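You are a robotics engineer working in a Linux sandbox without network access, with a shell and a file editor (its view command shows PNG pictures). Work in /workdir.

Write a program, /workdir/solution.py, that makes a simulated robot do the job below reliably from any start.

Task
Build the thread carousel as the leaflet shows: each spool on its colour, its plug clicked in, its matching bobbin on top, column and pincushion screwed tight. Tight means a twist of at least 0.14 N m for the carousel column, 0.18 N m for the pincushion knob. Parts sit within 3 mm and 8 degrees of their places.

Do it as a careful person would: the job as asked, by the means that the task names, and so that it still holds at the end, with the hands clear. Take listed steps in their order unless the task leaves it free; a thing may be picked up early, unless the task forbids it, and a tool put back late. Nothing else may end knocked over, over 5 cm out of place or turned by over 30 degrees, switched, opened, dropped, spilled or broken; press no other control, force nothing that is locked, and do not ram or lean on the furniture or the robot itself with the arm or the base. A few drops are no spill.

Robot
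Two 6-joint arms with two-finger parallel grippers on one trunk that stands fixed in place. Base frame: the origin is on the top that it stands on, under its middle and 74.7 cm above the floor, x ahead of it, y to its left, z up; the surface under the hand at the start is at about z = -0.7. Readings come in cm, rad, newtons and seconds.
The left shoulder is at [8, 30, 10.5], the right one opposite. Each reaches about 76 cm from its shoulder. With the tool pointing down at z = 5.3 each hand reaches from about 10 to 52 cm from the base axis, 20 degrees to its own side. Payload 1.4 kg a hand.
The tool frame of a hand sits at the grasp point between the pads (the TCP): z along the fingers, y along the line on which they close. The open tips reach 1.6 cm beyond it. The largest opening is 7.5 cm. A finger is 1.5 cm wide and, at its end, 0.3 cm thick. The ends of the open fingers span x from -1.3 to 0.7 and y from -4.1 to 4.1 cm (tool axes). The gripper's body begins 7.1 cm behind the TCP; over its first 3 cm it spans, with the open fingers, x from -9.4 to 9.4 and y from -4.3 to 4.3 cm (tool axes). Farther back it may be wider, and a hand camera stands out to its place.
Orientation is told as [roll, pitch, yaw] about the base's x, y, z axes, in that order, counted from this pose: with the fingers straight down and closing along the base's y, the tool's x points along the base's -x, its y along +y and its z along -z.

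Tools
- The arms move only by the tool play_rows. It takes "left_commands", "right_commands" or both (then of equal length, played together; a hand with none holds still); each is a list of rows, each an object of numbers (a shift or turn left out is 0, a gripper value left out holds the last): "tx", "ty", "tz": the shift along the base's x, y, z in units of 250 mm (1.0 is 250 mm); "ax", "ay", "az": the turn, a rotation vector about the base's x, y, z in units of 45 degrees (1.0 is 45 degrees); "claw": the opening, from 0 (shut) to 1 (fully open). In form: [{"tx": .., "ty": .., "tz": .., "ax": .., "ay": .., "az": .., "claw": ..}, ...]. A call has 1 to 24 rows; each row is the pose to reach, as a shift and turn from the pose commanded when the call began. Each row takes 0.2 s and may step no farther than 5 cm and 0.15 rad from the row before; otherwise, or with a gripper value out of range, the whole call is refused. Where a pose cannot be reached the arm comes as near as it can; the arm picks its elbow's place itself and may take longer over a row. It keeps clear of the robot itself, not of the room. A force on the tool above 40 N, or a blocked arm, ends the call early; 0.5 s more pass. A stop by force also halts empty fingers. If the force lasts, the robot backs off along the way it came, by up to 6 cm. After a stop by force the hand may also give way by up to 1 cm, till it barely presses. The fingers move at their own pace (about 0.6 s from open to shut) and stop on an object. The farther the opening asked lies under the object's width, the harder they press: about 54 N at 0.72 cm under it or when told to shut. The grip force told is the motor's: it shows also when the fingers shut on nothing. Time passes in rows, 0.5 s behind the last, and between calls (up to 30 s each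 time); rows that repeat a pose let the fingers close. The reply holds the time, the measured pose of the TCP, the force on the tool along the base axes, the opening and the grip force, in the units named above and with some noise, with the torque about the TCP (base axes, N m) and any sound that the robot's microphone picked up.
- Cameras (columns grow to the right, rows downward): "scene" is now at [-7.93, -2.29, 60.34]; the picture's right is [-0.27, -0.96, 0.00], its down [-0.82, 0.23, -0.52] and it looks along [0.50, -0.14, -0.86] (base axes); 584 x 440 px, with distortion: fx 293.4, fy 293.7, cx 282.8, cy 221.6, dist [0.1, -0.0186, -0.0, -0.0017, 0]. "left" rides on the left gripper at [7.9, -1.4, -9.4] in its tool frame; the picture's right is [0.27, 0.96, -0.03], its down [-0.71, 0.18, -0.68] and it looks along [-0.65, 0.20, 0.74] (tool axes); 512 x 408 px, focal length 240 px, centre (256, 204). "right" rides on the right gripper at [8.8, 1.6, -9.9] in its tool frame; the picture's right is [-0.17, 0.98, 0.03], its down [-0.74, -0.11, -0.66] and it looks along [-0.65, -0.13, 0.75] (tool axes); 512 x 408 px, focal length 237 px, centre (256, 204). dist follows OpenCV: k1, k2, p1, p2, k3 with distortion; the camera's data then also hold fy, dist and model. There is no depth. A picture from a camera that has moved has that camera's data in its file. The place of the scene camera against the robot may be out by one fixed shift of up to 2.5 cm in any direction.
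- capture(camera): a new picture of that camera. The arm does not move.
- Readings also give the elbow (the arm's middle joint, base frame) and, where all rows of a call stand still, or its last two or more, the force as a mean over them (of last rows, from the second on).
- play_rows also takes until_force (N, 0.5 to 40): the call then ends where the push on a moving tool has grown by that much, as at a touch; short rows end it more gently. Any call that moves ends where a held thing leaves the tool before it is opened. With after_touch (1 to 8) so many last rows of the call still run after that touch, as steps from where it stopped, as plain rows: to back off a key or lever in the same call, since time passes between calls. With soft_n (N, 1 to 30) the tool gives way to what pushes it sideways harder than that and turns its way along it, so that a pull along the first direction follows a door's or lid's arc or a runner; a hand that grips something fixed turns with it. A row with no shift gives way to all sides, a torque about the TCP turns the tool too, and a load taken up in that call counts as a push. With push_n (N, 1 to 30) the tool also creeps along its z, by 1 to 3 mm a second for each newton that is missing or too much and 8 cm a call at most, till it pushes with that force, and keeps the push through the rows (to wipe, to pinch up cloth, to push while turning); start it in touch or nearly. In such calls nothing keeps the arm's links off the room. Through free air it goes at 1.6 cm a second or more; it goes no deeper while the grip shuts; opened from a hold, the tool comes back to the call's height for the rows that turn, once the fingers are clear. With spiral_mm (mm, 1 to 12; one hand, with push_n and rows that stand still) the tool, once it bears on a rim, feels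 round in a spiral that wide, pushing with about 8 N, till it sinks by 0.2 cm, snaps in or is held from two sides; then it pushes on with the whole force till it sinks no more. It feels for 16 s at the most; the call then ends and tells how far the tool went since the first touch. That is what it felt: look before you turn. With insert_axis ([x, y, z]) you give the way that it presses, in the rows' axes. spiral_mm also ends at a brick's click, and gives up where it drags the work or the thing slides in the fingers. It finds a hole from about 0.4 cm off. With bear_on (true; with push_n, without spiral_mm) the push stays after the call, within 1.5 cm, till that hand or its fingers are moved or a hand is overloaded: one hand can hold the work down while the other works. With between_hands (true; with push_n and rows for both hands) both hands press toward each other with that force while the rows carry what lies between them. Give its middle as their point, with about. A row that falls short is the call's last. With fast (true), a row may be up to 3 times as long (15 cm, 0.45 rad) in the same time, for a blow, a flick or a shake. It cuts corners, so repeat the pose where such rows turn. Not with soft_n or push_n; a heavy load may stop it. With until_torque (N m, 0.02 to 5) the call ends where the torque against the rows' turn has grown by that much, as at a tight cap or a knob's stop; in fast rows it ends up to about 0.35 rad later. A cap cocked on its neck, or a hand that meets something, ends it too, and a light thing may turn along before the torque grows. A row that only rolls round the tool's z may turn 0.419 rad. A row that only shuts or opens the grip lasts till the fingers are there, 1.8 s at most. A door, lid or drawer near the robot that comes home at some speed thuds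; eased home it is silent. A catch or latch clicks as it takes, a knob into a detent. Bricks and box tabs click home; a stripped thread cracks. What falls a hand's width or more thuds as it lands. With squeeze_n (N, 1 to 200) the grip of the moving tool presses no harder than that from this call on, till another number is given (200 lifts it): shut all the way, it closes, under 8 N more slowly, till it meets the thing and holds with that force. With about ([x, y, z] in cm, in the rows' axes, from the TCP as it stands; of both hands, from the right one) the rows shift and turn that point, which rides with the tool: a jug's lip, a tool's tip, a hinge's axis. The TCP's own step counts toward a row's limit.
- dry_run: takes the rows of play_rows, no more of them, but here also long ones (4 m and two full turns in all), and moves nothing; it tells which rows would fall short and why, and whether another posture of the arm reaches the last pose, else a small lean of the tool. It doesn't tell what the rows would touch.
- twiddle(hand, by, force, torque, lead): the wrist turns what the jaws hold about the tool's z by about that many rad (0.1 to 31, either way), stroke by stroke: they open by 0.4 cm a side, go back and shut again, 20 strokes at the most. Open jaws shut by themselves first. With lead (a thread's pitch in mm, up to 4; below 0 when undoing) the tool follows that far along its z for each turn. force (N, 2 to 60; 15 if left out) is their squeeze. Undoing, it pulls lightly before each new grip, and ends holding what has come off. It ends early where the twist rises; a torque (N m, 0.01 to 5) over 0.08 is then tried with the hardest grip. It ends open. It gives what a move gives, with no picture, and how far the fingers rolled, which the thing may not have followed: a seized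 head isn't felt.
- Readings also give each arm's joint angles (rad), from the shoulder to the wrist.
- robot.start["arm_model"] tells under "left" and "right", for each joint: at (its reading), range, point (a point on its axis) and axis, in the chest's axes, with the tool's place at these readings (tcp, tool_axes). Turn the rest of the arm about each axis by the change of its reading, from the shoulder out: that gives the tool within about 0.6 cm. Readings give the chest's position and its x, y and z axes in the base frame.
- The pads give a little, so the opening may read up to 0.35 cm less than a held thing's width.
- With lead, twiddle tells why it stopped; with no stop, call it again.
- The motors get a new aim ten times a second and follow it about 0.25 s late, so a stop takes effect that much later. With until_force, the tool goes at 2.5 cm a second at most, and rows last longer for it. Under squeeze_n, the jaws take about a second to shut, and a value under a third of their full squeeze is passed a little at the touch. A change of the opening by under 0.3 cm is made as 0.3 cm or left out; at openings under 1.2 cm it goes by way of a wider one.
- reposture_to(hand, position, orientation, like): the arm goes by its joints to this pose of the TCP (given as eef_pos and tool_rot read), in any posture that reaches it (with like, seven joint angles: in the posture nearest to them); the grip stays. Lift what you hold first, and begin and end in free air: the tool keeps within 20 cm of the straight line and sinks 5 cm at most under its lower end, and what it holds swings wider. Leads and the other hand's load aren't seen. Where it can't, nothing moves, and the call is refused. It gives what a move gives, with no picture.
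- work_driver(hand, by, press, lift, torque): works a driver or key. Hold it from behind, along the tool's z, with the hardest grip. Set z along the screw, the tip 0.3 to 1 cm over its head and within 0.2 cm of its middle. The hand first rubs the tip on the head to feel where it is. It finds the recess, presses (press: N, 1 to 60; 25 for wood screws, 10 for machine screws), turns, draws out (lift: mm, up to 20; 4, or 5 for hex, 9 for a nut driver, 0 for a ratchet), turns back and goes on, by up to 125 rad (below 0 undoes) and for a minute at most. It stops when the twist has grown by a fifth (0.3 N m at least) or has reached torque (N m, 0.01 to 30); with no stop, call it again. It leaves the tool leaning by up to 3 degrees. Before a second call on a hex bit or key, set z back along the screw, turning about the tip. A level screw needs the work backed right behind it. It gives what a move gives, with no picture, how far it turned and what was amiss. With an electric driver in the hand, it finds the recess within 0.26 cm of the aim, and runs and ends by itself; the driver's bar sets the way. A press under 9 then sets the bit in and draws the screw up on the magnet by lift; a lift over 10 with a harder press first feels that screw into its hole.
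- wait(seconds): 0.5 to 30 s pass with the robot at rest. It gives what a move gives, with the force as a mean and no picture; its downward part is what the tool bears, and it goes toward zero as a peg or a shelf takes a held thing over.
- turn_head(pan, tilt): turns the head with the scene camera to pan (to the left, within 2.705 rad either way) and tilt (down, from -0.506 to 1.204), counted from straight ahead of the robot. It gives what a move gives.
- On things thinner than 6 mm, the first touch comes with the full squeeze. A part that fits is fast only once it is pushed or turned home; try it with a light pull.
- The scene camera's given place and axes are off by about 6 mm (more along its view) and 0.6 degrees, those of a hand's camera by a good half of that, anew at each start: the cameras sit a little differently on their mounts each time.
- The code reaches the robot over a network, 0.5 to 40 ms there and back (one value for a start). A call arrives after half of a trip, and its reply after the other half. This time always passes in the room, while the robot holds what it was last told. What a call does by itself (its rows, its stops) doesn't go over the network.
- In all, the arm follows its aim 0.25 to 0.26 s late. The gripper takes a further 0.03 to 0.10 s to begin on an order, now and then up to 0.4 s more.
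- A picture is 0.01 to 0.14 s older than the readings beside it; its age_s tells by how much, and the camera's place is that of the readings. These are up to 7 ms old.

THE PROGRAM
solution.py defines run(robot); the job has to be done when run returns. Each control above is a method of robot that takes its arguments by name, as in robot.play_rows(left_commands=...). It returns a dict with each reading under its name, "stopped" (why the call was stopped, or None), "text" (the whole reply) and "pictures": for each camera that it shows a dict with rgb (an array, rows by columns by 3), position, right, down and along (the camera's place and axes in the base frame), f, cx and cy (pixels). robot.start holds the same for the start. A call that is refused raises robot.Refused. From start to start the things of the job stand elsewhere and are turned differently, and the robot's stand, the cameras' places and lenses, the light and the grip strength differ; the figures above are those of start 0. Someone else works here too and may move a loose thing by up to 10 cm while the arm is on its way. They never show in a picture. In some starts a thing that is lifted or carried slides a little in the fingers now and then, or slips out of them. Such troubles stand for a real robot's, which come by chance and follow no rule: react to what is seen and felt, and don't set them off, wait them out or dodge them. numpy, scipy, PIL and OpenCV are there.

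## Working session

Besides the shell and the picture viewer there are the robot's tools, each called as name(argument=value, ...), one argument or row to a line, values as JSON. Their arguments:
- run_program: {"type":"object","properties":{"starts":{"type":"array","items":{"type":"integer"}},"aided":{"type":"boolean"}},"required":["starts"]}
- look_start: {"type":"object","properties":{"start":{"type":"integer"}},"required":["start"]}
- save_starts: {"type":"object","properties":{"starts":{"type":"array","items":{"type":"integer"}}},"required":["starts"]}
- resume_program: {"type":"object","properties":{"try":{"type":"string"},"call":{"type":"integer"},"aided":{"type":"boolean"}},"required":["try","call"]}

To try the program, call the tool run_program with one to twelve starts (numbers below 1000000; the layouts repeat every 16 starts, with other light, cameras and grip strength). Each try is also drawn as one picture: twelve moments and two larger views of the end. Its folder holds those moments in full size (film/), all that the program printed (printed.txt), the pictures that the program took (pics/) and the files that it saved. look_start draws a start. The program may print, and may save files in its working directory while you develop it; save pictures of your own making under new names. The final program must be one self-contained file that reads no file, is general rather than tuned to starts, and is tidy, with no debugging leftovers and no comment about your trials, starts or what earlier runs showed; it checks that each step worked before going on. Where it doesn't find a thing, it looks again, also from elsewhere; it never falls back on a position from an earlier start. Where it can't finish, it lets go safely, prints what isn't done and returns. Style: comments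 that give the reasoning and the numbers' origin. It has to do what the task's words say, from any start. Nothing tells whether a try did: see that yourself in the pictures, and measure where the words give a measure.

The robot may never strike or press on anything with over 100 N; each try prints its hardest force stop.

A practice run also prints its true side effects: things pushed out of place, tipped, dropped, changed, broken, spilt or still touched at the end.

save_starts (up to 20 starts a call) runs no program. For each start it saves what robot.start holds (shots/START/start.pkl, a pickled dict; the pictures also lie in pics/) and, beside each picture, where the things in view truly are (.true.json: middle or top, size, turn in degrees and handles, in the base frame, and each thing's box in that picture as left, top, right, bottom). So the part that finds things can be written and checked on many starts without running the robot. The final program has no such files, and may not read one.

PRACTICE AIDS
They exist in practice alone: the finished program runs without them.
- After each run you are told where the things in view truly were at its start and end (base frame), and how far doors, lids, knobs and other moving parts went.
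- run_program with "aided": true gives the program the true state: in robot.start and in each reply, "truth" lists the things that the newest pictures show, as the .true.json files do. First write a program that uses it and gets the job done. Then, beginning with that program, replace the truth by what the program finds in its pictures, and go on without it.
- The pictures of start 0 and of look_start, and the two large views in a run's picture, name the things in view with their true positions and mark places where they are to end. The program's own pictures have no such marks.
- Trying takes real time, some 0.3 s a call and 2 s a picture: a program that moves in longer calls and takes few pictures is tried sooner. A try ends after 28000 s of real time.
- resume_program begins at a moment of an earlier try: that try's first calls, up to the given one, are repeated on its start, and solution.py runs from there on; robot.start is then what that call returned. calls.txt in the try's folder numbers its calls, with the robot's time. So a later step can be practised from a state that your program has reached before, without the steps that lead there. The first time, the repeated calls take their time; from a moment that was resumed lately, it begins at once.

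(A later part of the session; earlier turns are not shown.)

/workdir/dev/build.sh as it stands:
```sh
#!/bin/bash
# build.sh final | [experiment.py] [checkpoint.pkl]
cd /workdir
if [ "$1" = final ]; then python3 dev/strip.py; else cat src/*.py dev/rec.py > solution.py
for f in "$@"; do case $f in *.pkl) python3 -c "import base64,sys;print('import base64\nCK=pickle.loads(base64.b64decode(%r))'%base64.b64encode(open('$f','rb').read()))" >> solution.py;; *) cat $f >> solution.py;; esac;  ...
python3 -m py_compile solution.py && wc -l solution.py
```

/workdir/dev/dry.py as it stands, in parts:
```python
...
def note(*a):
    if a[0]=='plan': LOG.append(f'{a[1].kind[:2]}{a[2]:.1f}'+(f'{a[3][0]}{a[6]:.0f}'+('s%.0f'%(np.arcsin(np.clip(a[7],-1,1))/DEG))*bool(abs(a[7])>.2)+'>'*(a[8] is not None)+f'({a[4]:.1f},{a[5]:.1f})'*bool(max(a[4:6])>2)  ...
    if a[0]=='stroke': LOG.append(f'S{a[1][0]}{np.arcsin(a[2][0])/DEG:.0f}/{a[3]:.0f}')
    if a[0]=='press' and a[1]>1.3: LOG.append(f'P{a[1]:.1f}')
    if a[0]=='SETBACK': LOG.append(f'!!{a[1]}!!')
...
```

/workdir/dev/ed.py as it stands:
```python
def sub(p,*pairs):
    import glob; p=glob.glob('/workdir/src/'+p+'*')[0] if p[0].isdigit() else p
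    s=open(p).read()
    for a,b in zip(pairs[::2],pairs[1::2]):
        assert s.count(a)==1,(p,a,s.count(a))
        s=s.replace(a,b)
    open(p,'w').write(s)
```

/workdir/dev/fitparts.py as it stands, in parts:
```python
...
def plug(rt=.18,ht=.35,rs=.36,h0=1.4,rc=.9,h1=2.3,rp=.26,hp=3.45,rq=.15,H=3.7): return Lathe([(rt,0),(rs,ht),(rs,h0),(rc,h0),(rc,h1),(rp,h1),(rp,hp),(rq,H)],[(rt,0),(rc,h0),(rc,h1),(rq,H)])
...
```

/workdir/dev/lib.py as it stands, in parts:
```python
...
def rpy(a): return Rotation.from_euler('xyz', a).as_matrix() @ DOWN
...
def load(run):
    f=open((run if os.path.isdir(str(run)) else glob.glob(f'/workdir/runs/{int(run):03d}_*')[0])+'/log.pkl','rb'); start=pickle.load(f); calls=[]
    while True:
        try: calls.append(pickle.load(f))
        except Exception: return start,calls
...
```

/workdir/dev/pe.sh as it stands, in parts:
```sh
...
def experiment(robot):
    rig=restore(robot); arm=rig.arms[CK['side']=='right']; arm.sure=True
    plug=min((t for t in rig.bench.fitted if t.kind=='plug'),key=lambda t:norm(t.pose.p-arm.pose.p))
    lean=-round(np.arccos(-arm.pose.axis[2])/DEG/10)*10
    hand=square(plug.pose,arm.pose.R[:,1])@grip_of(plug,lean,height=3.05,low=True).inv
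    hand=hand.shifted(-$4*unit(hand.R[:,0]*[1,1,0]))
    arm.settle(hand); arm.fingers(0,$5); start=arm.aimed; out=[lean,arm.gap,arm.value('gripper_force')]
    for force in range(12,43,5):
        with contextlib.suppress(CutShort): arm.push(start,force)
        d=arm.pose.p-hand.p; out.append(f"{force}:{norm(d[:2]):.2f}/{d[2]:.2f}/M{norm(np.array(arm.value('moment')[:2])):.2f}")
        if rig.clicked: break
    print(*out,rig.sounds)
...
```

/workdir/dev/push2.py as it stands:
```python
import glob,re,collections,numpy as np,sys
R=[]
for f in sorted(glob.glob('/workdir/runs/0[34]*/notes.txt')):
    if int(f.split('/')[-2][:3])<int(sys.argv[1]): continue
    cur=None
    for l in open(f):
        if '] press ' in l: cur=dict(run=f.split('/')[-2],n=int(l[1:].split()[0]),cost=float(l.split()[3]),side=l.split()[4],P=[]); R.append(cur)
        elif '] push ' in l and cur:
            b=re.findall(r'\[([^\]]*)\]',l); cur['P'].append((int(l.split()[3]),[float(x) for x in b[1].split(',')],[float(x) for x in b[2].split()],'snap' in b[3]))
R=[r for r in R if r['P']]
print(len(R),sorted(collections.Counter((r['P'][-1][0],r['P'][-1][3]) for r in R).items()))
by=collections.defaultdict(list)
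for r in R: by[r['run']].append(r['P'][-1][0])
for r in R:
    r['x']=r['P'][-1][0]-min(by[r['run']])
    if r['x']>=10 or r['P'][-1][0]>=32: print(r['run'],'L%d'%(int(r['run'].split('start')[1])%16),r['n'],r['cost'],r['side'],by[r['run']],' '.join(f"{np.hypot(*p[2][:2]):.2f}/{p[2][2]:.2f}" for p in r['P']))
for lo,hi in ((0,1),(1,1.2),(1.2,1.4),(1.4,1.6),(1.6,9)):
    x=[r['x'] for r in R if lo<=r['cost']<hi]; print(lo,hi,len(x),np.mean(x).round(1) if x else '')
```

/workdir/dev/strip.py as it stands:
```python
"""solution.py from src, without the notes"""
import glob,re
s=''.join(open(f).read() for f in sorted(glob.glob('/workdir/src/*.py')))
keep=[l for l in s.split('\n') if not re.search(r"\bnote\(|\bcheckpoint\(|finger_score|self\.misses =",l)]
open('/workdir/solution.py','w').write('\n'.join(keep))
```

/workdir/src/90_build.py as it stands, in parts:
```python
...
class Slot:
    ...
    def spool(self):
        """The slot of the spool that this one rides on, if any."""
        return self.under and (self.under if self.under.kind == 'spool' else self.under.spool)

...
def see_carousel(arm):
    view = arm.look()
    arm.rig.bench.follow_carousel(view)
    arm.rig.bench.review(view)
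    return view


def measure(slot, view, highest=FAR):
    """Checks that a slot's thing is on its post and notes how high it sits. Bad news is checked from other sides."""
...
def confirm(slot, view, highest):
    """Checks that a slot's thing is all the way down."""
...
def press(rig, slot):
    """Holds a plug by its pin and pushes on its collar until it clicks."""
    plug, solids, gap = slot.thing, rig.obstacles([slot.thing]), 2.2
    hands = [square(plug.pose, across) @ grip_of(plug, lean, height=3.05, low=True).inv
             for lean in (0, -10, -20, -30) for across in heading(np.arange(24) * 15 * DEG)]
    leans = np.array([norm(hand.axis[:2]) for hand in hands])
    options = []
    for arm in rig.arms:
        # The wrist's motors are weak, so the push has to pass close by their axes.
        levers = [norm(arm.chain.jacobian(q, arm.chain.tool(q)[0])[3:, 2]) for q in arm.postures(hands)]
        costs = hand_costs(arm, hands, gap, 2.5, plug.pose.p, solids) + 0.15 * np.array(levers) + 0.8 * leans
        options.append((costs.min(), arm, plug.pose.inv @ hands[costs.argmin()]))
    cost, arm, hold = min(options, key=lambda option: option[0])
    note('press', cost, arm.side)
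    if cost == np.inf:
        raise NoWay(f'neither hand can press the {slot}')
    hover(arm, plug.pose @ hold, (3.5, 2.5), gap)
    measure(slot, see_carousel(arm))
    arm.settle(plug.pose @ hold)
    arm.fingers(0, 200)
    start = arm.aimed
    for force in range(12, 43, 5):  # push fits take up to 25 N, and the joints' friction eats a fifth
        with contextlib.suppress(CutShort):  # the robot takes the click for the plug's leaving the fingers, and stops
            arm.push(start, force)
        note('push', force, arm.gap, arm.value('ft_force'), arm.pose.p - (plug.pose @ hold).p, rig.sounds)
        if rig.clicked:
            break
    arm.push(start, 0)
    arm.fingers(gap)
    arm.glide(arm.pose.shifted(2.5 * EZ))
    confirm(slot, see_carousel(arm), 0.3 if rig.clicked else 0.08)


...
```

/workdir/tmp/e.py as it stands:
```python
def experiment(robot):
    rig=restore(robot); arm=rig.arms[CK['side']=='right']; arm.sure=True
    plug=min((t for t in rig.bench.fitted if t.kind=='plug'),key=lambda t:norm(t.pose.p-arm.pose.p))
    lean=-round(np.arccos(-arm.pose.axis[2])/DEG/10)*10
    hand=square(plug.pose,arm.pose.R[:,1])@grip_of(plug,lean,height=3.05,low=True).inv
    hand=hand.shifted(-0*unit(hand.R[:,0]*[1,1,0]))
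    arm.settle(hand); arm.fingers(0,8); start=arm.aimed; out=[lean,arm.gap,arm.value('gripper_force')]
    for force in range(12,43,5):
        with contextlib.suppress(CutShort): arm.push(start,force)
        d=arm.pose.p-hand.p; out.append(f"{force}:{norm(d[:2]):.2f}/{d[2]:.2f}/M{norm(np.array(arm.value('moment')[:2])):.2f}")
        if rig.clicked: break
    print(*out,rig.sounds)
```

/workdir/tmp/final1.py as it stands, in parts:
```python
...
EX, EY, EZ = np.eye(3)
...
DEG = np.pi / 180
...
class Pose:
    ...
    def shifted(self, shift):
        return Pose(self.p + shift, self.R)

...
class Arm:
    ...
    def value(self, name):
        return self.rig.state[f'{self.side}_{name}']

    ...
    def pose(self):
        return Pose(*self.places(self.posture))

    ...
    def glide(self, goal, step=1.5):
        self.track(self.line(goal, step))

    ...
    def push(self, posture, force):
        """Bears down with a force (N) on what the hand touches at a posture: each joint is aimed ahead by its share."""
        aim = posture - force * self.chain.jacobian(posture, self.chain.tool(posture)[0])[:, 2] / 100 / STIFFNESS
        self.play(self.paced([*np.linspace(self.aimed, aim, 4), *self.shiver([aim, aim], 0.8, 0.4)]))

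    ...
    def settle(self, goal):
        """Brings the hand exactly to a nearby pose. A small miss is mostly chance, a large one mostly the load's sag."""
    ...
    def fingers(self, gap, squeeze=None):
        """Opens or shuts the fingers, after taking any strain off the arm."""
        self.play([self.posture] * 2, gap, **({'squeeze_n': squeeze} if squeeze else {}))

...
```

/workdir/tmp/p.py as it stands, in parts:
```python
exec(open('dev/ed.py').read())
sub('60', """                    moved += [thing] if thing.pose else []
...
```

```bash
cd /workdir && sed -i 's/height=3.05,low/height=$6,low/' dev/pe.sh && for a in "033 83 336" "035 104 421" "037 99 367"; do dev/pe.sh $a 0 200 3.05 | head -1; done; python3 - <<'EOF'
exec(open('dev/lib.py').read())
# how far the hand moves while the fingers shut on the pin, against the force that the click then took
R=[]
for d in sorted(glob.glob('runs/03[357]_*')+glob.glob('runs/04[014]_*')):
    L=[l for l in open(d+'/notes.txt') if '] push ' in l]
    if not L: continue
    st,C=load(d); groups=[]
    for l in L:
        if l.split()[3]=='12': groups.append([])
        groups[-1].append(l)
    for g in groups:
        n=int(g[0][1:].split()[0]); P=[c for c in C[n-8:n] if c[0]=='play_rows']; k=max(i for i,c in enumerate(P) if 'squeeze_n' in c[1]); s='left' if 'left_commands' in P[k][1] else 'right'
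        dz=P[k][2][s+'_eef_pos'][2]-P[k-1][2][s+'_eef_pos'][2]; lean=np.arccos(-rpy(P[k][2][s+'_tool_rot'])[2,2])/DEG
        R.append((dz,lean,P[k][2][s+'_finger_gap'],int(g[-1].split()[3])))
R=np.array(R)
for lo,hi in ((-9,0),(0,.03),(.03,.06),(.06,.1),(.1,.15),(.15,9)):
    m=(R[:,0]>=lo)&(R[:,0]<hi); print(lo,hi,m.sum(),'lean',R[m,1].mean().round(),'collar',(R[m,2]>1).sum(),'hard',(R[m,3]>=32).sum())
EOF
```

```text
resume at 341
resume at 425
resume at 372
-9 0 57 lean 13.0 collar 9 hard 0
0 0.03 103 lean 13.0 collar 2 hard 2
0.03 0.06 20 lean 12.0 collar 0 hard 0
0.06 0.1 22 lean 12.0 collar 0 hard 1
0.1 0.15 16 lean 14.0 collar 0 hard 1
0.15 9 18 lean 18.0 collar 0 hard 10
```

```bash
cd /workdir && dev/pe.sh 033 83 336 0 200 3.3
```

```text
resume at 341
2458 solution.py
```

resume_program(
  try="033_start83",
  call=341,
)

```text
start 83: the program ran to its end; ended at 610 s after 4 calls; force stops 0; side effects: tc plug2 is still touched; picture: runs/050_start83/film.png
truly, at the start (base frame, cm): carousel base middle [34.8, 1.0, 1.9], turned -100.0 degrees; red silk spool middle [40.1, 13.0, 2.0], turned 145.0 degrees; red silk bobbin middle [39.7, 28.0, 0.3], turned -157.0 degrees; yellow silk spool middle [35.7, 33.9, 2.0], turned -101.0 degrees; yellow silk bobbin middle [57.4, 24.1, 0.3], turned 153.0 degrees; green silk spool middle [33.1, 15.3, 2.0], turned 161.0 degrees; green silk bobbin middle [45.6, 21.7, 0.3], turned -158.0 degrees; blue silk spool middle [30.2, 36.2, 2.0], turned 152.0 degrees; blue silk bobbin middle [26.3, 18.0, 0.3], turned 136.0 degrees; quilting thimble middle [22.0, -5.2, 0.8], turned -128.0 degrees; brass dish middle [42.7, -35.7, 0.4], turned 148.0 degrees; bobbin plug middle [47.0, -27.7, 0.6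], turned -53.0 degrees; bobbin plug middle [23.3, 13.0, 0.6], turned 109.0 degrees; bobbin plug middle [45.9, -8.8, 0.6], turned -148.0 degrees; bobbin plug middle [10.9, -19.6, 0.6], turned -148.0 degrees; carousel column middle [19.7, -15.2, 1.3], turned -88.0 degrees
truly, at the end (base frame, cm): carousel base middle [34.8, 1.0, 1.9], turned -100.0 degrees; red silk spool middle [32.2, -3.9, 4.0], turned 85.0 degrees; red silk bobbin middle [39.7, 28.0, 0.3], turned -157.0 degrees; yellow silk spool middle [38.7, -3.0, 4.0], turned -116.0 degrees; yellow silk bobbin middle [57.4, 24.1, 0.3], turned 153.0 degrees; green silk spool middle [39.8, 3.5, 4.0], turned 159.0 degrees; green silk bobbin middle [45.6, 21.7, 0.3], turned -158.0 degrees; blue silk spool middle [34.0, 6.5, 4.0], turned 47.0 degrees; blue silk bobbin middle [26.3, 18.0, 0.3], turned 136.0 degrees; quilting thimble middle [22.0, -5.2, 0.8], turned -128.0 degrees; brass dish middle [42.7, -35.7, 0.4], turned 148.0 degrees; bobbin plug middle [32.2, -3.9, 6.7], turned 153.0 degrees; bobbin plug middle [23.3, 13.0, 0.6], turned 109.0 degrees; bobbin plug middle [38.7, -3.0, 6.7], turned -114.0 degrees; bobbin plug middle [10.9, -19.6, 0.6], turned -148.0 degrees; carousel column middle [34.8, 1.0, 6.9], turned 156.0 degrees
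-20 0.39 53.1 12:0.02/-0.25/M0.04 17:0.09/-0.74/M0.12 ['snap']
real 10 in calls 10 cpu 1 calls 4
```

```bash
cd /workdir && dev/pe.sh 033 83 336 0 200 3.05
```

```text
resume at 341
2458 solution.py
```

resume_program(
  try="033_start83",
  call=341,
)

```text
start 83: the program ran to its end; ended at 610 s after 4 calls; force stops 0; side effects: tc plug2 is still touched; picture: runs/051_start83/film.png
truly, at the start (base frame, cm): carousel base middle [34.8, 1.0, 1.9], turned -100.0 degrees; red silk spool middle [40.1, 13.0, 2.0], turned 145.0 degrees; red silk bobbin middle [39.7, 28.0, 0.3], turned -157.0 degrees; yellow silk spool middle [35.7, 33.9, 2.0], turned -101.0 degrees; yellow silk bobbin middle [57.4, 24.1, 0.3], turned 153.0 degrees; green silk spool middle [33.1, 15.3, 2.0], turned 161.0 degrees; green silk bobbin middle [45.6, 21.7, 0.3], turned -158.0 degrees; blue silk spool middle [30.2, 36.2, 2.0], turned 152.0 degrees; blue silk bobbin middle [26.3, 18.0, 0.3], turned 136.0 degrees; quilting thimble middle [22.0, -5.2, 0.8], turned -128.0 degrees; brass dish middle [42.7, -35.7, 0.4], turned 148.0 degrees; bobbin plug middle [47.0, -27.7, 0.6], turned -53.0 degrees; bobbin plug middle [23.3, 13.0, 0.6], turned 109.0 degrees; bobbin plug middle [45.9, -8.8, 0.6], turned -148.0 degrees; bobbin plug middle [10.9, -19.6, 0.6], turned -148.0 degrees; carousel column middle [19.7, -15.2, 1.3], turned -88.0 degrees
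truly, at the end (base frame, cm): carousel base middle [34.8, 1.0, 1.9], turned -100.0 degrees; red silk spool middle [32.2, -3.9, 4.0], turned 85.0 degrees; red silk bobbin middle [39.7, 28.0, 0.3], turned -157.0 degrees; yellow silk spool middle [38.6, -3.0, 4.0], turned -116.0 degrees; yellow silk bobbin middle [57.4, 24.1, 0.3], turned 153.0 degrees; green silk spool middle [39.8, 3.5, 4.0], turned 159.0 degrees; green silk bobbin middle [45.6, 21.7, 0.3], turned -158.0 degrees; blue silk spool middle [34.0, 6.5, 4.0], turned 47.0 degrees; blue silk bobbin middle [26.3, 18.0, 0.3], turned 136.0 degrees; quilting thimble middle [22.0, -5.2, 0.8], turned -128.0 degrees; brass dish middle [42.7, -35.7, 0.4], turned 148.0 degrees; bobbin plug middle [32.2, -3.9, 6.7], turned 153.0 degrees; bobbin plug middle [23.3, 13.0, 0.6], turned 109.0 degrees; bobbin plug middle [38.6, -3.0, 6.7], turned -114.0 degrees; bobbin plug middle [10.9, -19.6, 0.6], turned -148.0 degrees; carousel column middle [34.8, 1.0, 6.9], turned 156.0 degrees
-20 1.48 52.8 12:0.09/-0.42/M0.09 17:0.09/-0.89/M0.04 ['snap']
real 10 in calls 10 cpu 0 calls 4
```

```bash
cd /workdir && dev/pe.sh 035 104 421 0 200 3.3
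```

```text
resume at 425
2458 solution.py
```

resume_program(
  try="035_start104",
  call=425,
)

```text
start 104: the program ran to its end; ended at 748 s after 5 calls; force stops 0; side effects: tc plug0 is still touched; picture: runs/052_start104/film.png
truly, at the start (base frame, cm): carousel base middle [40.1, -13.5, 2.0], turned -70.0 degrees; red silk spool middle [35.3, 7.0, 2.1], turned -26.0 degrees; red silk bobbin middle [45.8, 13.6, 0.4], turned -114.0 degrees; yellow silk spool middle [33.6, 13.4, 2.1], turned 74.0 degrees; yellow silk bobbin middle [34.4, -3.0, 0.4], turned -26.0 degrees; green silk spool middle [46.7, 7.5, 2.1], turned 86.0 degrees; green silk bobbin middle [35.4, 27.4, 0.4], turned 116.0 degrees; blue silk spool middle [20.6, 21.1, 2.1], turned 180.0 degrees; blue silk bobbin middle [14.4, 8.2, 0.4], turned 114.0 degrees; quilting thimble middle [23.3, -19.4, 0.9], turned -60.0 degrees; brass dish middle [39.1, -43.5, 0.5], turned 108.0 degrees; bobbin plug middle [34.6, -29.1, 0.7], turned -144.0 degrees; bobbin plug middle [59.5, -36.2, 0.7], turned 26.0 degrees; bobbin plug middle [27.9, -25.5, 0.7], turned -66.0 degrees; bobbin plug middle [19.7, -27.8, 0.7], turned 138.0 degrees; carousel column middle [55.1, -25.6, 1.4], turned 40.0 degrees
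truly, at the end (base frame, cm): carousel base middle [40.1, -13.5, 2.0], turned -70.0 degrees; red silk spool middle [40.3, -19.1, 4.1], turned -15.0 degrees; red silk bobbin middle [45.8, 13.6, 0.4], turned -114.0 degrees; yellow silk spool middle [45.5, -15.1, 4.1], turned 16.0 degrees; yellow silk bobbin middle [34.4, -3.0, 0.4], turned -26.0 degrees; green silk spool middle [43.3, -8.9, 4.1], turned 27.0 degrees; green silk bobbin middle [35.4, 27.4, 0.4], turned 116.0 degrees; blue silk spool middle [36.7, -9.1, 4.1], turned -135.0 degrees; blue silk bobbin middle [14.4, 8.2, 0.4], turned 114.0 degrees; quilting thimble middle [23.3, -19.4, 0.9], turned -60.0 degrees; brass dish middle [39.1, -43.5, 0.5], turned 108.0 degrees; bobbin plug middle [45.5, -15.0, 6.8], turned -100.0 degrees; bobbin plug middle [40.3, -19.1, 6.8], turned -113.0 degrees; bobbin plug middle [27.9, -25.5, 0.7], turned -66.0 degrees; bobbin plug middle [19.7, -27.8, 0.7], turned 138.0 degrees; carousel column middle [40.1, -13.5, 7.0], turned 127.0 degrees
-20 0.44 51.2 12:0.15/-0.10/M0.05 17:0.18/-0.62/M0.18 ['snap']
real 11 in calls 11 cpu 1 calls 5
```

```bash
cd /workdir && python3 - <<'EOF'
exec(open('dev/ed.py').read())
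s=open('src/90_build.py').read()
old=s[s.index("    measure(slot, see_carousel(arm))\n    arm.settle(plug.pose @ hold)"):s.index("    confirm(slot, see_carousel(arm), 0.3 if")]
sub('90', old, '''    # Push fits take up to 25 N, and the joints' friction eats a fifth. Before any harder push, the pin is gripped anew.
    for most in (32, 37, 42):
        measure(slot, see_carousel(arm))
        arm.settle(plug.pose @ hold)
        arm.fingers(0, 200)
        start = arm.aimed
        for force in range(12, most + 1, 5):
            with contextlib.suppress(CutShort):  # the robot may take the click for the plug's leaving the fingers
                arm.push(start, force)
            note('push', force, arm.gap, arm.value('ft_force'), arm.pose.p - (plug.pose @ hold).p, rig.sounds)
            if rig.clicked:
                break
        arm.push(start, 0)
        arm.fingers(gap)
        arm.glide(arm.pose.shifted(2.5 * EZ))
        if rig.clicked:
            break
''', '''    """Holds a plug by its pin and pushes on its collar until it clicks."""
''','''    """Holds a plug by its pin and pushes it down until it clicks.

    The fingertips shut 4 mm above the collar: if they ride up over its edge, the plug tends to bind in the spool.
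    """
''', 'height=3.05, low=True', 'height=3.3, low=True')
EOF
python3 dev/dry.py 3 9 14 1 | cut -c1-260; dev/build.sh
```

```text
L1 rygb 826s cpu36 co2.0r60 Sl-10/210 sp1.2r-10 sp1.4l-20 sp1.1l-10 sp1.2l-10 pl3.2r-110> pl2.0l60 pl5.6r-110> pl4.3l60(1.0,3.3) pl4.3r90> pl2.8r60 pl2.8r60 bo1.1l-20 bo1.0l-20 bo1.0l-10 bo1.0l-10 th1.9r20 di1.2r-10 kn0.9r-20 Sl-10/170
L3 rygb 834s cpu46 co2.2r60 Sl-10/170 sp1.4l-10 sp1.9l-20 sp1.6l20 sp1.1l-20 pl4.9r116>(2.1,0.6) pl2.5r60 pl9.3r71s40>(3.0,1.7) pl5.5r-60(1.8,3.7) P1.3 pl4.2r-76> pl2.1l60 pl2.5l60 bo1.2l-20 bo1.5l-20 bo1.2l-20 bo1.1l-20 th1.3l-20 di1.2r-20 kn1.5r-20 Sl-20/120
L9 rygb 914s cpu41 co3.3r90> co2.1r60 Sl-20/150 sp1.6l10 sp1.2r-20 sp3.2l-10> sp2.1r30 sp2.6l30 pl3.1l90> pl2.0l60 pl3.9r-110> pl2.7l60 pl4.0r-100> pl2.7r60 P1.8 pl3.9l80> pl2.2l60 P1.6 bo1.2l-30 bo1.2l-20 bo1.3l-20 bo1.4l-20 th1.3l-30 di1.6r-30 kn1.1l-20 Sl-3
L14 rygb 824s cpu32 co2.3r60 Sl-10/160 sp1.2r-20 sp2.3l-20 sp2.4l30 sp1.5l-20 pl3.7r110> pl2.3r60 pl4.1r-100> pl2.6r60 P1.3 pl3.0l60 P1.9 pl3.9r110> pl2.5l60 bo1.1l-20 bo1.5l-20 bo2.5r-30 bo1.3l-20 th1.3l-20 di1.4r-20 kn1.1l-20 Sl-20/120
2451 solution.py
```

run_program(
  starts=[403,408,409,413,414,407,425,419,401,410],
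)

```text
start 403: the program ran to its end; ended at 1295 s after 794 calls; force stops 0; side effects: none; picture: runs/053_start403/film.png
truly, at the start (base frame, cm): carousel base middle [34.8, 1.0, 1.9], turned -100.0 degrees; red silk spool middle [40.1, 13.0, 2.0], turned 145.0 degrees; red silk bobbin middle [39.7, 28.0, 0.3], turned -157.0 degrees; yellow silk spool middle [35.7, 33.9, 2.0], turned -101.0 degrees; yellow silk bobbin middle [57.4, 24.1, 0.3], turned 153.0 degrees; green silk spool middle [33.1, 15.3, 2.0], turned 161.0 degrees; green silk bobbin middle [45.6, 21.7, 0.3], turned -158.0 degrees; blue silk spool middle [30.2, 36.2, 2.0], turned 152.0 degrees; blue silk bobbin middle [26.3, 18.0, 0.3], turned 136.0 degrees; quilting thimble middle [22.0, -5.2, 0.8], turned -128.0 degrees; brass dish middle [42.7, -35.7, 0.4], turned 148.0 degrees; bobbin plug middle [47.0, -27.7, 0.6], turned -53.0 degrees; bobbin plug middle [23.3, 13.0, 0.6], turned 109.0 degrees; bobbin plug middle [45.9, -8.8, 0.6], turned -148.0 degrees; bobbin plug middle [10.9, -19.6, 0.6], turned -148.0 degrees; carousel column middle [19.7, -15.2, 1.3], turned -88.0 degrees
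truly, at the end (base frame, cm): carousel base middle [34.8, 1.1, 1.9], turned -100.0 degrees; red silk spool middle [32.1, -3.8, 4.0], turned 65.0 degrees; red silk bobbin middle [32.1, -3.8, 7.8], turned 128.0 degrees; yellow silk spool middle [38.6, -3.0, 4.0], turned -132.0 degrees; yellow silk bobbin middle [38.6, -2.9, 7.8], turned 108.0 degrees; green silk spool middle [39.8, 3.4, 4.0], turned 161.0 degrees; green silk bobbin middle [39.8, 3.4, 7.8], turned 141.0 degrees; blue silk spool middle [33.9, 6.6, 4.0], turned 46.0 degrees; blue silk bobbin middle [33.9, 6.6, 7.8], turned 90.0 degrees; quilting thimble middle [29.3, 2.0, 2.8], turned -69.0 degrees; brass dish middle [34.7, 1.1, 11.2], turned -153.0 degrees; bobbin plug middle [39.8, 3.4, 6.7], turned 57.0 degrees; bobbin plug middle [33.9, 6.6, 6.7], turned 56.0 degrees; bobbin plug middle [38.6, -3.0, 6.7], turned -94.0 degrees; bobbin plug middle [32.1, -3.8, 6.7], turned 165.0 degrees; carousel column middle [34.8, 1.1, 6.9], turned 155.0 degrees
Setback: the red spool has been moved.
The carousel is built.
real 1579 in calls 1406 cpu 105 calls 794

start 408: the program ran to its end; ended at 1465 s after 878 calls; force stops 0; side effects: none; picture: runs/053_start408/film.png
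truly, at the start (base frame, cm): carousel base middle [40.1, -13.5, 2.0], turned -70.0 degrees; red silk spool middle [35.3, 7.0, 2.1], turned -26.0 degrees; red silk bobbin middle [45.8, 13.6, 0.4], turned -114.0 degrees; yellow silk spool middle [33.6, 13.4, 2.1], turned 74.0 degrees; yellow silk bobbin middle [34.4, -3.0, 0.4], turned -26.0 degrees; green silk spool middle [46.7, 7.5, 2.1], turned 86.0 degrees; green silk bobbin middle [35.4, 27.4, 0.4], turned 116.0 degrees; blue silk spool middle [20.6, 21.1, 2.1], turned 180.0 degrees; blue silk bobbin middle [14.4, 8.2, 0.4], turned 114.0 degrees; quilting thimble middle [23.3, -19.4, 0.9], turned -60.0 degrees; brass dish middle [39.1, -43.5, 0.5], turned 108.0 degrees; bobbin plug middle [34.6, -29.1, 0.7], turned -144.0 degrees; bobbin plug middle [59.5, -36.2, 0.7], turned 26.0 degrees; bobbin plug middle [27.9, -25.5, 0.7], turned -66.0 degrees; bobbin plug middle [19.7, -27.8, 0.7], turned 138.0 degrees; carousel column middle [55.1, -25.6, 1.4], turned 40.0 degrees
truly, at the end (base frame, cm): carousel base middle [40.0, -13.4, 2.0], turned -71.0 degrees; red silk spool middle [40.2, -19.0, 4.1], turned -11.0 degrees; red silk bobbin middle [40.2, -19.0, 7.9], turned 141.0 degrees; yellow silk spool middle [45.4, -15.1, 4.1], turned -15.0 degrees; yellow silk bobbin middle [45.4, -15.1, 7.9], turned -87.0 degrees; green silk spool middle [43.2, -8.8, 4.1], turned 13.0 degrees; green silk bobbin middle [43.2, -8.8, 7.9], turned 87.0 degrees; blue silk spool middle [36.7, -8.9, 4.1], turned -138.0 degrees; blue silk bobbin middle [36.7, -8.9, 7.9], turned 68.0 degrees; quilting thimble middle [34.7, -15.2, 2.9], turned -121.0 degrees; brass dish middle [40.0, -13.4, 11.3], turned 137.0 degrees; bobbin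 plug middle [36.7, -8.9, 6.8], turned 139.0 degrees; bobbin plug middle [40.2, -19.0, 6.8], turned -128.0 degrees; bobbin plug middle [43.2, -8.8, 6.8], turned 146.0 degrees; bobbin plug middle [45.4, -15.1, 6.8], turned -100.0 degrees; carousel column middle [40.0, -13.4, 7.0], turned 126.0 degrees
The carousel is built.
real 1710 in calls 1520 cpu 107 calls 878

start 409: the program ran to its end; ended at 1392 s after 841 calls; force stops 0; side effects: none; picture: runs/053_start409/film.png
truly, at the start (base frame, cm): carousel base middle [41.8, 6.7, 1.5], turned -172.0 degrees; red silk spool middle [18.3, 25.0, 1.6], turned -35.0 degrees; red silk bobbin middle [41.8, 26.1, -0.1], turned 135.0 degrees; yellow silk spool middle [23.2, 0.7, 1.6], turned 162.0 degrees; green silk spool middle [38.5, 22.7, 1.6], turned -90.0 degrees; green silk bobbin middle [27.3, 31.3, -0.1], turned 157.0 degrees; blue silk spool middle [54.5, 26.9, 1.6], turned 93.0 degrees; blue silk bobbin middle [37.0, 43.8, -0.1], turned 108.0 degrees; quilting thimble middle [31.2, -6.7, 0.4], turned -135.0 degrees; brass dish middle [49.6, -27.0, 0.0], turned -127.0 degrees; bobbin plug middle [22.5, 15.7, 0.2], turned -174.0 degrees; bobbin plug middle [52.1, 11.7, 0.2], turned 112.0 degrees; bobbin plug middle [19.2, 6.1, 0.2], turned 71.0 degrees; bobbin plug middle [26.6, -26.0, 0.2], turned -71.0 degrees; carousel column middle [18.2, -20.3, 0.9], turned 145.0 degrees; pincushion knob middle [46.1, 30.2, 1.8], turned -159.0 degrees
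truly, at the end (base frame, cm): carousel base middle [41.8, 6.7, 1.5], turned -172.0 degrees; red silk spool middle [36.2, 7.6, 3.6], turned 176.0 degrees; red silk bobbin middle [36.2, 7.6, 7.4], turned 75.0 degrees; yellow silk spool middle [39.2, 1.7, 3.6], turned 161.0 degrees; yellow silk bobbin middle [39.2, 1.7, 7.4], turned 62.0 degrees; green silk spool middle [45.6, 2.7, 3.6], turned -134.0 degrees; green silk bobbin middle [45.6, 2.7, 7.4], turned 109.0 degrees; blue silk spool middle [46.8, 9.2, 3.6], turned 63.0 degrees; blue silk bobbin middle [46.9, 9.2, 7.4], turned 18.0 degrees; quilting thimble middle [40.9, 12.2, 2.4], turned -135.0 degrees; brass dish middle [41.7, 6.7, 10.8], turned -112.0 degrees; bobbin plug middle [39.2, 1.7, 6.3], turned -71.0 degrees; bobbin plug middle [45.6, 2.7, 6.3], turned -66.0 degrees; bobbin plug middle [46.8, 9.2, 6.3], turned 79.0 degrees; bobbin plug middle [36.2, 7.6, 6.3], turned -142.0 degrees; carousel column middle [41.8, 6.7, 6.5], turned -68.0 degrees
Setback: the plug has been moved.
The carousel is built.
real 1675 in calls 1492 cpu 116 calls 841

start 413: the program ran to its end; ended at 1548 s after 912 calls; force stops 0; side effects: none; picture: runs/053_start413/film.png
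truly, at the start (base frame, cm): carousel base middle [39.1, -9.4, 1.5], turned -10.0 degrees; red silk spool middle [25.7, -0.7, 1.5], turned 77.0 degrees; red silk bobbin middle [37.7, 30.3, -0.1], turned 77.0 degrees; yellow silk spool middle [37.0, 8.7, 1.5], turned -128.0 degrees; yellow silk bobbin middle [19.7, 5.2, -0.1], turned -125.0 degrees; green silk spool middle [42.1, 24.0, 1.5], turned -129.0 degrees; green silk bobbin middle [42.7, 36.9, -0.1], turned -140.0 degrees; blue silk spool middle [19.8, 19.5, 1.5], turned 86.0 degrees; blue silk bobbin middle [30.1, 19.3, -0.1], turned 74.0 degrees; quilting thimble middle [14.5, 1.8, 0.4], turned 67.0 degrees; bobbin plug middle [46.0, -27.1, 0.1], turned -53.0 degrees; bobbin plug middle [44.8, -31.6, 0.1], turned -42.0 degrees; bobbin plug middle [14.3, -6.6, 0.1], turned -73.0 degrees; bobbin plug middle [13.0, -28.9, 0.1], turned -137.0 degrees; carousel column middle [13.6, -13.5, 0.8], turned -7.0 degrees; pincushion knob middle [17.6, -22.2, 1.7], turned -2.0 degrees
truly, at the end (base frame, cm): carousel base middle [39.1, -9.5, 1.5], turned -11.0 degrees; red silk spool middle [44.1, -12.1, 3.5], turned 33.0 degrees; red silk bobbin middle [44.1, -12.1, 7.4], turned 16.0 degrees; yellow silk spool middle [43.2, -5.6, 3.5], turned 81.0 degrees; yellow silk bobbin middle [43.3, -5.5, 7.4], turned -170.0 degrees; green silk spool middle [36.8, -4.4, 3.5], turned -175.0 degrees; green silk bobbin middle [36.8, -4.4, 7.4], turned 145.0 degrees; blue silk spool middle [33.6, -10.2, 3.5], turned 161.0 degrees; blue silk bobbin middle [33.5, -10.3, 7.4], turned 89.0 degrees; quilting thimble middle [38.1, -14.9, 2.4], turned 67.0 degrees; brass dish middle [39.1, -9.5, 10.8], turned 139.0 degrees;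 bobbin plug middle [43.2, -5.6, 6.2], turned 64.0 degrees; bobbin plug middle [36.8, -4.4, 6.2], turned 67.0 degrees; bobbin plug middle [33.6, -10.2, 6.2], turned 158.0 degrees; bobbin plug middle [44.1, -12.1, 6.2], turned -66.0 degrees; carousel column middle [39.1, -9.5, 6.4], turned -67.0 degrees
Setback: the fingers missed the red bobbin.
The carousel is built.
real 1790 in calls 1608 cpu 111 calls 912

start 414: the program ran to its end; ended at 1386 s after 841 calls; force stops 0; side effects: none; picture: runs/053_start414/film.png
truly, at the start (base frame, cm): carousel base middle [38.4, 1.5, 1.3], turned -115.0 degrees; red silk spool middle [25.7, 10.1, 1.4], turned -177.0 degrees; red silk bobbin middle [44.8, 28.3, -0.3], turned 132.0 degrees; yellow silk spool middle [41.2, 20.0, 1.4], turned 153.0 degrees; yellow silk bobbin middle [34.1, 13.2, -0.3], turned -3.0 degrees; green silk spool middle [57.4, 29.3, 1.4], turned 1.0 degrees; green silk bobbin middle [50.0, -4.0, -0.3], turned 94.0 degrees; blue silk spool middle [52.0, 8.6, 1.4], turned 12.0 degrees; blue silk bobbin middle [46.2, 11.9, -0.3], turned -83.0 degrees; quilting thimble middle [20.2, 5.2, 0.2], turned 18.0 degrees; brass dish middle [52.1, -32.8, -0.2], turned -26.0 degrees; bobbin plug middle [17.8, -20.1, 0.0], turned -73.0 degrees; bobbin plug middle [27.4, -16.9, 0.0], turned -61.0 degrees; bobbin plug middle [23.1, -30.4, 0.0], turned -126.0 degrees; bobbin plug middle [12.9, 2.6, 0.0], turned 100.0 degrees; carousel column middle [40.3, -31.2, 0.7], turned 109.0 degrees
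truly, at the end (base frame, cm): carousel base middle [38.4, 1.6, 1.3], turned -116.0 degrees; red silk spool middle [34.5, -2.5, 3.4], turned 169.0 degrees; red silk bobbin middle [34.5, -2.6, 7.2], turned 116.0 degrees; yellow silk spool middle [41.1, -3.3, 3.4], turned 137.0 degrees; yellow silk bobbin middle [41.1, -3.3, 7.2], turned 13.0 degrees; green silk spool middle [43.9, 2.6, 3.4], turned 167.0 degrees; green silk bobbin middle [43.8, 2.5, 7.2], turned 63.0 degrees; blue silk spool middle [39.2, 7.1, 3.4], turned -48.0 degrees; blue silk bobbin middle [39.2, 7.1, 7.2], turned -38.0 degrees; quilting thimble middle [33.3, 4.0, 2.2], turned 63.0 degrees; brass dish middle [38.4, 1.6, 10.6], turned -26.0 degrees; bobbin plug middle [34.5, -2.5, 6.1], turned 147.0 degrees; bobbin plug middle [41.1, -3.3, 6.1], turned -62.0 degrees; bobbin plug middle [43.9, 2.6, 6.1], turned 71.0 degrees; bobbin plug middle [39.2, 7.1, 6.1], turned 54.0 degrees; carousel column middle [38.4, 1.6, 6.3], turned -71.0 degrees
Setback: the green spool is not where it was.
The carousel is built.
real 1566 in calls 1408 cpu 100 calls 841

start 407: the program ran to its end; ended at 1419 s after 857 calls; force stops 0; side effects: none; picture: runs/053_start407/film.png
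truly, at the start (base frame, cm): carousel base middle [37.1, -0.4, 2.2], turned -87.0 degrees; red silk spool middle [27.8, 17.3, 2.2], turned -39.0 degrees; red silk bobbin middle [31.4, 25.9, 0.6], turned 20.0 degrees; yellow silk spool middle [40.5, 31.6, 2.2], turned -40.0 degrees; yellow silk bobbin middle [34.3, 36.8, 0.6], turned -119.0 degrees; green silk spool middle [43.8, 18.3, 2.2], turned -88.0 degrees; green silk bobbin middle [19.6, 15.2, 0.6], turned 157.0 degrees; blue silk spool middle [14.4, -23.9, 2.2], turned 101.0 degrees; blue silk bobbin middle [43.0, 12.1, 0.6], turned 13.0 degrees; quilting thimble middle [37.7, 22.3, 1.0], turned -139.0 degrees; brass dish middle [28.2, -12.6, 0.7], turned -119.0 degrees; bobbin plug middle [26.4, -23.3, 0.8], turned -104.0 degrees; bobbin plug middle [18.6, -12.1, 0.8], turned 56.0 degrees; bobbin plug middle [43.3, -19.4, 0.8], turned 166.0 degrees; bobbin plug middle [50.7, -25.9, 0.8], turned -168.0 degrees; carousel column middle [28.0, -33.8, 1.5], turned 101.0 degrees
truly, at the end (base frame, cm): carousel base middle [37.1, -0.4, 2.2], turned -87.0 degrees; red silk spool middle [35.7, -5.8, 4.2], turned 96.0 degrees; red silk bobbin middle [35.8, -5.8, 8.1], turned -39.0 degrees; yellow silk spool middle [41.7, -3.5, 4.2], turned -55.0 degrees; yellow silk bobbin middle [41.7, -3.5, 8.1], turned -148.0 degrees; green silk spool middle [41.5, 3.1, 4.2], turned 107.0 degrees; green silk bobbin middle [41.6, 3.1, 8.1], turned -173.0 degrees; blue silk spool middle [35.1, 4.8, 4.2], turned -94.0 degrees; blue silk bobbin middle [35.2, 4.8, 8.1], turned -18.0 degrees; quilting thimble middle [31.6, -0.7, 3.0], turned -4.0 degrees; brass dish middle [37.1, -0.5, 11.5], turned -133.0 degrees; bobbin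 plug middle [41.7, -3.5, 6.9], turned -65.0 degrees; bobbin plug middle [41.5, 3.1, 6.9], turned 65.0 degrees; bobbin plug middle [35.1, 4.8, 6.9], turned -115.0 degrees; bobbin plug middle [35.7, -5.8, 6.9], turned -69.0 degrees; carousel column middle [37.1, -0.4, 7.1], turned -62.0 degrees
Setback: the plug is not where it was.
The carousel is built.
real 1682 in calls 1524 cpu 98 calls 857

start 425: the program ran to its end; ended at 1364 s after 806 calls; force stops 0; side effects: none; picture: runs/053_start425/film.png
truly, at the start (base frame, cm): carousel base middle [41.8, 6.7, 1.5], turned -172.0 degrees; red silk spool middle [18.3, 25.0, 1.6], turned -35.0 degrees; red silk bobbin middle [41.8, 26.1, -0.1], turned 135.0 degrees; yellow silk spool middle [23.2, 0.7, 1.6], turned 162.0 degrees; green silk spool middle [38.5, 22.7, 1.6], turned -90.0 degrees; green silk bobbin middle [27.3, 31.3, -0.1], turned 157.0 degrees; blue silk spool middle [54.5, 26.9, 1.6], turned 93.0 degrees; blue silk bobbin middle [37.0, 43.8, -0.1], turned 108.0 degrees; quilting thimble middle [31.2, -6.7, 0.4], turned -135.0 degrees; brass dish middle [49.6, -27.0, 0.0], turned -127.0 degrees; bobbin plug middle [22.5, 15.7, 0.2], turned -174.0 degrees; bobbin plug middle [52.1, 11.7, 0.2], turned 112.0 degrees; bobbin plug middle [19.2, 6.1, 0.2], turned 71.0 degrees; bobbin plug middle [26.6, -26.0, 0.2], turned -71.0 degrees; carousel column middle [18.2, -20.3, 0.9], turned 145.0 degrees; pincushion knob middle [46.1, 30.2, 1.8], turned -159.0 degrees
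truly, at the end (base frame, cm): carousel base middle [41.8, 6.7, 1.5], turned -172.0 degrees; red silk spool middle [36.3, 7.7, 3.6], turned 174.0 degrees; red silk bobbin middle [36.3, 7.7, 7.4], turned 75.0 degrees; yellow silk spool middle [39.2, 1.8, 3.6], turned 162.0 degrees; yellow silk bobbin middle [39.2, 1.8, 7.4], turned 62.0 degrees; green silk spool middle [45.7, 2.7, 3.6], turned -135.0 degrees; green silk bobbin middle [45.8, 2.7, 7.4], turned 111.0 degrees; blue silk spool middle [46.8, 9.2, 3.6], turned 137.0 degrees; blue silk bobbin middle [46.8, 9.2, 7.4], turned 19.0 degrees; quilting thimble middle [41.0, 12.3, 2.4], turned -150.0 degrees; brass dish middle [41.8, 6.8, 10.8], turned -97.0 degrees; bobbin plug middle [46.8, 9.2, 6.3], turned 107.0 degrees; bobbin plug middle [39.2, 1.8, 6.3], turned -141.0 degrees; bobbin plug middle [45.7, 2.7, 6.3], turned -86.0 degrees; bobbin plug middle [36.3, 7.7, 6.3], turned -144.0 degrees; carousel column middle [41.8, 6.7, 6.5], turned -68.0 degrees
Setback: the plug is not where it was.
The carousel is built.
real 1662 in calls 1465 cpu 114 calls 806

start 419: the program ran to its end; ended at 1427 s after 874 calls; force stops 0; side effects: none; picture: runs/053_start419/film.png
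truly, at the start (base frame, cm): carousel base middle [34.8, 1.0, 1.9], turned -100.0 degrees; red silk spool middle [40.1, 13.0, 2.0], turned 145.0 degrees; red silk bobbin middle [39.7, 28.0, 0.3], turned -157.0 degrees; yellow silk spool middle [35.7, 33.9, 2.0], turned -101.0 degrees; yellow silk bobbin middle [57.4, 24.1, 0.3], turned 153.0 degrees; green silk spool middle [33.1, 15.3, 2.0], turned 161.0 degrees; green silk bobbin middle [45.6, 21.7, 0.3], turned -158.0 degrees; blue silk spool middle [30.2, 36.2, 2.0], turned 152.0 degrees; blue silk bobbin middle [26.3, 18.0, 0.3], turned 136.0 degrees; quilting thimble middle [22.0, -5.2, 0.8], turned -128.0 degrees; brass dish middle [42.7, -35.7, 0.4], turned 148.0 degrees; bobbin plug middle [47.0, -27.7, 0.6], turned -53.0 degrees; bobbin plug middle [23.3, 13.0, 0.6], turned 109.0 degrees; bobbin plug middle [45.9, -8.8, 0.6], turned -148.0 degrees; bobbin plug middle [10.9, -19.6, 0.6], turned -148.0 degrees; carousel column middle [19.7, -15.2, 1.3], turned -88.0 degrees
truly, at the end (base frame, cm): carousel base middle [34.8, 1.0, 1.9], turned -100.0 degrees; red silk spool middle [32.2, -4.0, 4.0], turned 85.0 degrees; red silk bobbin middle [32.3, -3.9, 7.8], turned 128.0 degrees; yellow silk spool middle [38.7, -3.0, 4.0], turned -130.0 degrees; yellow silk bobbin middle [38.8, -3.0, 7.8], turned 140.0 degrees; green silk spool middle [39.7, 3.5, 4.0], turned 160.0 degrees; green silk bobbin middle [39.7, 3.4, 7.8], turned 142.0 degrees; blue silk spool middle [34.0, 6.6, 4.0], turned 47.0 degrees; blue silk bobbin middle [34.1, 6.6, 7.8], turned 121.0 degrees; quilting thimble middle [29.3, 2.0, 2.8], turned -68.0 degrees; brass dish middle [34.8, 1.0, 11.2], turned -152.0 degrees; bobbin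 plug middle [32.2, -4.0, 6.7], turned 146.0 degrees; bobbin plug middle [39.7, 3.5, 6.7], turned 56.0 degrees; bobbin plug middle [38.7, -3.0, 6.7], turned -109.0 degrees; bobbin plug middle [34.0, 6.6, 6.7], turned 71.0 degrees; carousel column middle [34.8, 1.0, 6.9], turned 156.0 degrees
Setback: the right arm stopped: row 2 (row 2: the arm would meet the robot's body; short by 0.3 cm and 0.0 rad).
Setback: the yellow bobbin is not where it was.
The carousel is built.
real 1667 in calls 1475 cpu 121 calls 874

start 401: the program ran to its end; ended at 1347 s after 811 calls; force stops 0; side effects: none; picture: runs/053_start401/film.png
truly, at the start (base frame, cm): carousel base middle [20.8, 0.5, 1.7], turned 94.0 degrees; red silk spool middle [25.8, -24.0, 1.7], turned 80.0 degrees; red silk bobbin middle [46.5, 24.8, 0.1], turned 88.0 degrees; yellow silk spool middle [46.4, 0.3, 1.7], turned 123.0 degrees; yellow silk bobbin middle [31.4, 19.0, 0.1], turned 93.0 degrees; green silk spool middle [36.5, 17.2, 1.7], turned 38.0 degrees; green silk bobbin middle [45.4, 30.6, 0.1], turned 168.0 degrees; blue silk spool middle [26.6, 24.4, 1.7], turned -141.0 degrees; blue silk bobbin middle [35.0, 24.8, 0.1], turned -129.0 degrees; quilting thimble middle [37.2, -7.1, 0.6], turned 171.0 degrees; brass dish middle [14.1, -16.3, 0.2], turned 80.0 degrees; bobbin plug middle [33.0, -40.4, 0.3], turned -43.0 degrees; bobbin plug middle [48.1, -15.6, 0.3], turned -164.0 degrees; bobbin plug middle [45.2, -10.8, 0.3], turned -121.0 degrees; bobbin plug middle [46.7, -36.4, 0.3], turned -59.0 degrees; carousel column middle [43.8, -27.5, 1.0], turned -146.0 degrees
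truly, at the end (base frame, cm): carousel base middle [20.8, 0.5, 1.7], turned 94.0 degrees; red silk spool middle [22.2, 5.9, 3.7], turned 139.0 degrees; red silk bobbin middle [22.2, 5.9, 7.6], turned 29.0 degrees; yellow silk spool middle [16.0, 3.5, 3.7], turned 125.0 degrees; yellow silk bobbin middle [16.0, 3.4, 7.6], turned 78.0 degrees; green silk spool middle [16.6, -3.1, 3.7], turned -54.0 degrees; green silk bobbin middle [16.6, -3.1, 7.6], turned 62.0 degrees; blue silk spool middle [22.9, -4.7, 3.7], turned -170.0 degrees; blue silk bobbin middle [23.0, -4.7, 7.6], turned -174.0 degrees; quilting thimble middle [26.4, 0.8, 2.6], turned 36.0 degrees; brass dish middle [20.8, 0.4, 11.0], turned 125.0 degrees; bobbin plug middle [16.6, -3.1, 6.4], turned -61.0 degrees; bobbin plug middle [22.2, 5.9, 6.5], turned 45.0 degrees; bobbin plug middle [16.0, 3.5, 6.5], turned -132.0 degrees; carousel column middle [20.8, 0.5, 6.7], turned -50.0 degrees; pincushion knob middle [20.8, 0.5, 13.1], turned 104.0 degrees
The carousel is built.
real 1508 in calls 1339 cpu 100 calls 811

start 410: the program ran to its end; ended at 1341 s after 823 calls; force stops 0; side effects: none; picture: runs/053_start410/film.png
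truly, at the start (base frame, cm): carousel base middle [18.8, -1.0, 1.8], turned 0.0 degrees; red silk spool middle [45.0, 28.1, 1.9], turned 163.0 degrees; red silk bobbin middle [39.6, 22.2, 0.2], turned -151.0 degrees; yellow silk spool middle [37.4, 29.6, 1.9], turned -110.0 degrees; yellow silk bobbin middle [50.5, 22.7, 0.2], turned 177.0 degrees; green silk spool middle [32.5, 42.1, 1.9], turned -120.0 degrees; green silk bobbin middle [38.8, 10.2, 0.2], turned 156.0 degrees; blue silk spool middle [22.9, -28.1, 1.9], turned 105.0 degrees; blue silk bobbin middle [44.2, 13.3, 0.2], turned 154.0 degrees; quilting thimble middle [55.7, -32.1, 0.7], turned 64.0 degrees; brass dish middle [40.9, -31.8, 0.3], turned -36.0 degrees; bobbin plug middle [50.5, -11.0, 0.5], turned -45.0 degrees; bobbin plug middle [32.7, -9.6, 0.5], turned 122.0 degrees; bobbin plug middle [15.4, -20.8, 0.5], turned -151.0 degrees; bobbin plug middle [19.5, -35.2, 0.5], turned -139.0 degrees; carousel column middle [38.0, -1.6, 1.2], turned 163.0 degrees
truly, at the end (base frame, cm): carousel base middle [18.8, -1.1, 1.8], turned -1.0 degrees; red silk spool middle [24.1, -2.9, 3.9], turned 178.0 degrees; red silk bobbin middle [24.1, -2.9, 7.7], turned 164.0 degrees; yellow silk spool middle [22.2, 3.4, 3.9], turned 131.0 degrees; yellow silk bobbin middle [22.3, 3.4, 7.7], turned 148.0 degrees; green silk spool middle [15.6, 3.5, 3.9], turned 162.0 degrees; green silk bobbin middle [15.7, 3.5, 7.7], turned 156.0 degrees; blue silk spool middle [13.5, -2.8, 3.9], turned -90.0 degrees; blue silk bobbin middle [13.6, -2.8, 7.7], turned 110.0 degrees; quilting thimble middle [18.8, -6.6, 2.7], turned 153.0 degrees; brass dish middle [18.9, -1.1, 11.1], turned 24.0 degrees; bobbin plug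 middle [15.6, 3.5, 6.6], turned 63.0 degrees; bobbin plug middle [13.5, -2.8, 6.6], turned -42.0 degrees; bobbin plug middle [22.2, 3.4, 6.6], turned 56.0 degrees; bobbin plug middle [24.1, -2.9, 6.6], turned -76.0 degrees; carousel column middle [18.8, -1.1, 6.8], turned -60.0 degrees
The carousel is built.
real 1608 in calls 1421 cpu 108 calls 823
```

```bash
cd /workdir && dev/build.sh final && cp solution.py tmp/final2.py; python3 dev/push2.py 53; grep -h "] push 12" runs/053_*/notes.txt | awk '{print ($5>1)?"collar":"pin"}' | sort | uniq -c
```

```text
2323 solution.py
0 []
0 1 0 
1 1.2 0 
1.2 1.4 0 
1.4 1.6 0 
1.6 9 0 
     40 pin
```

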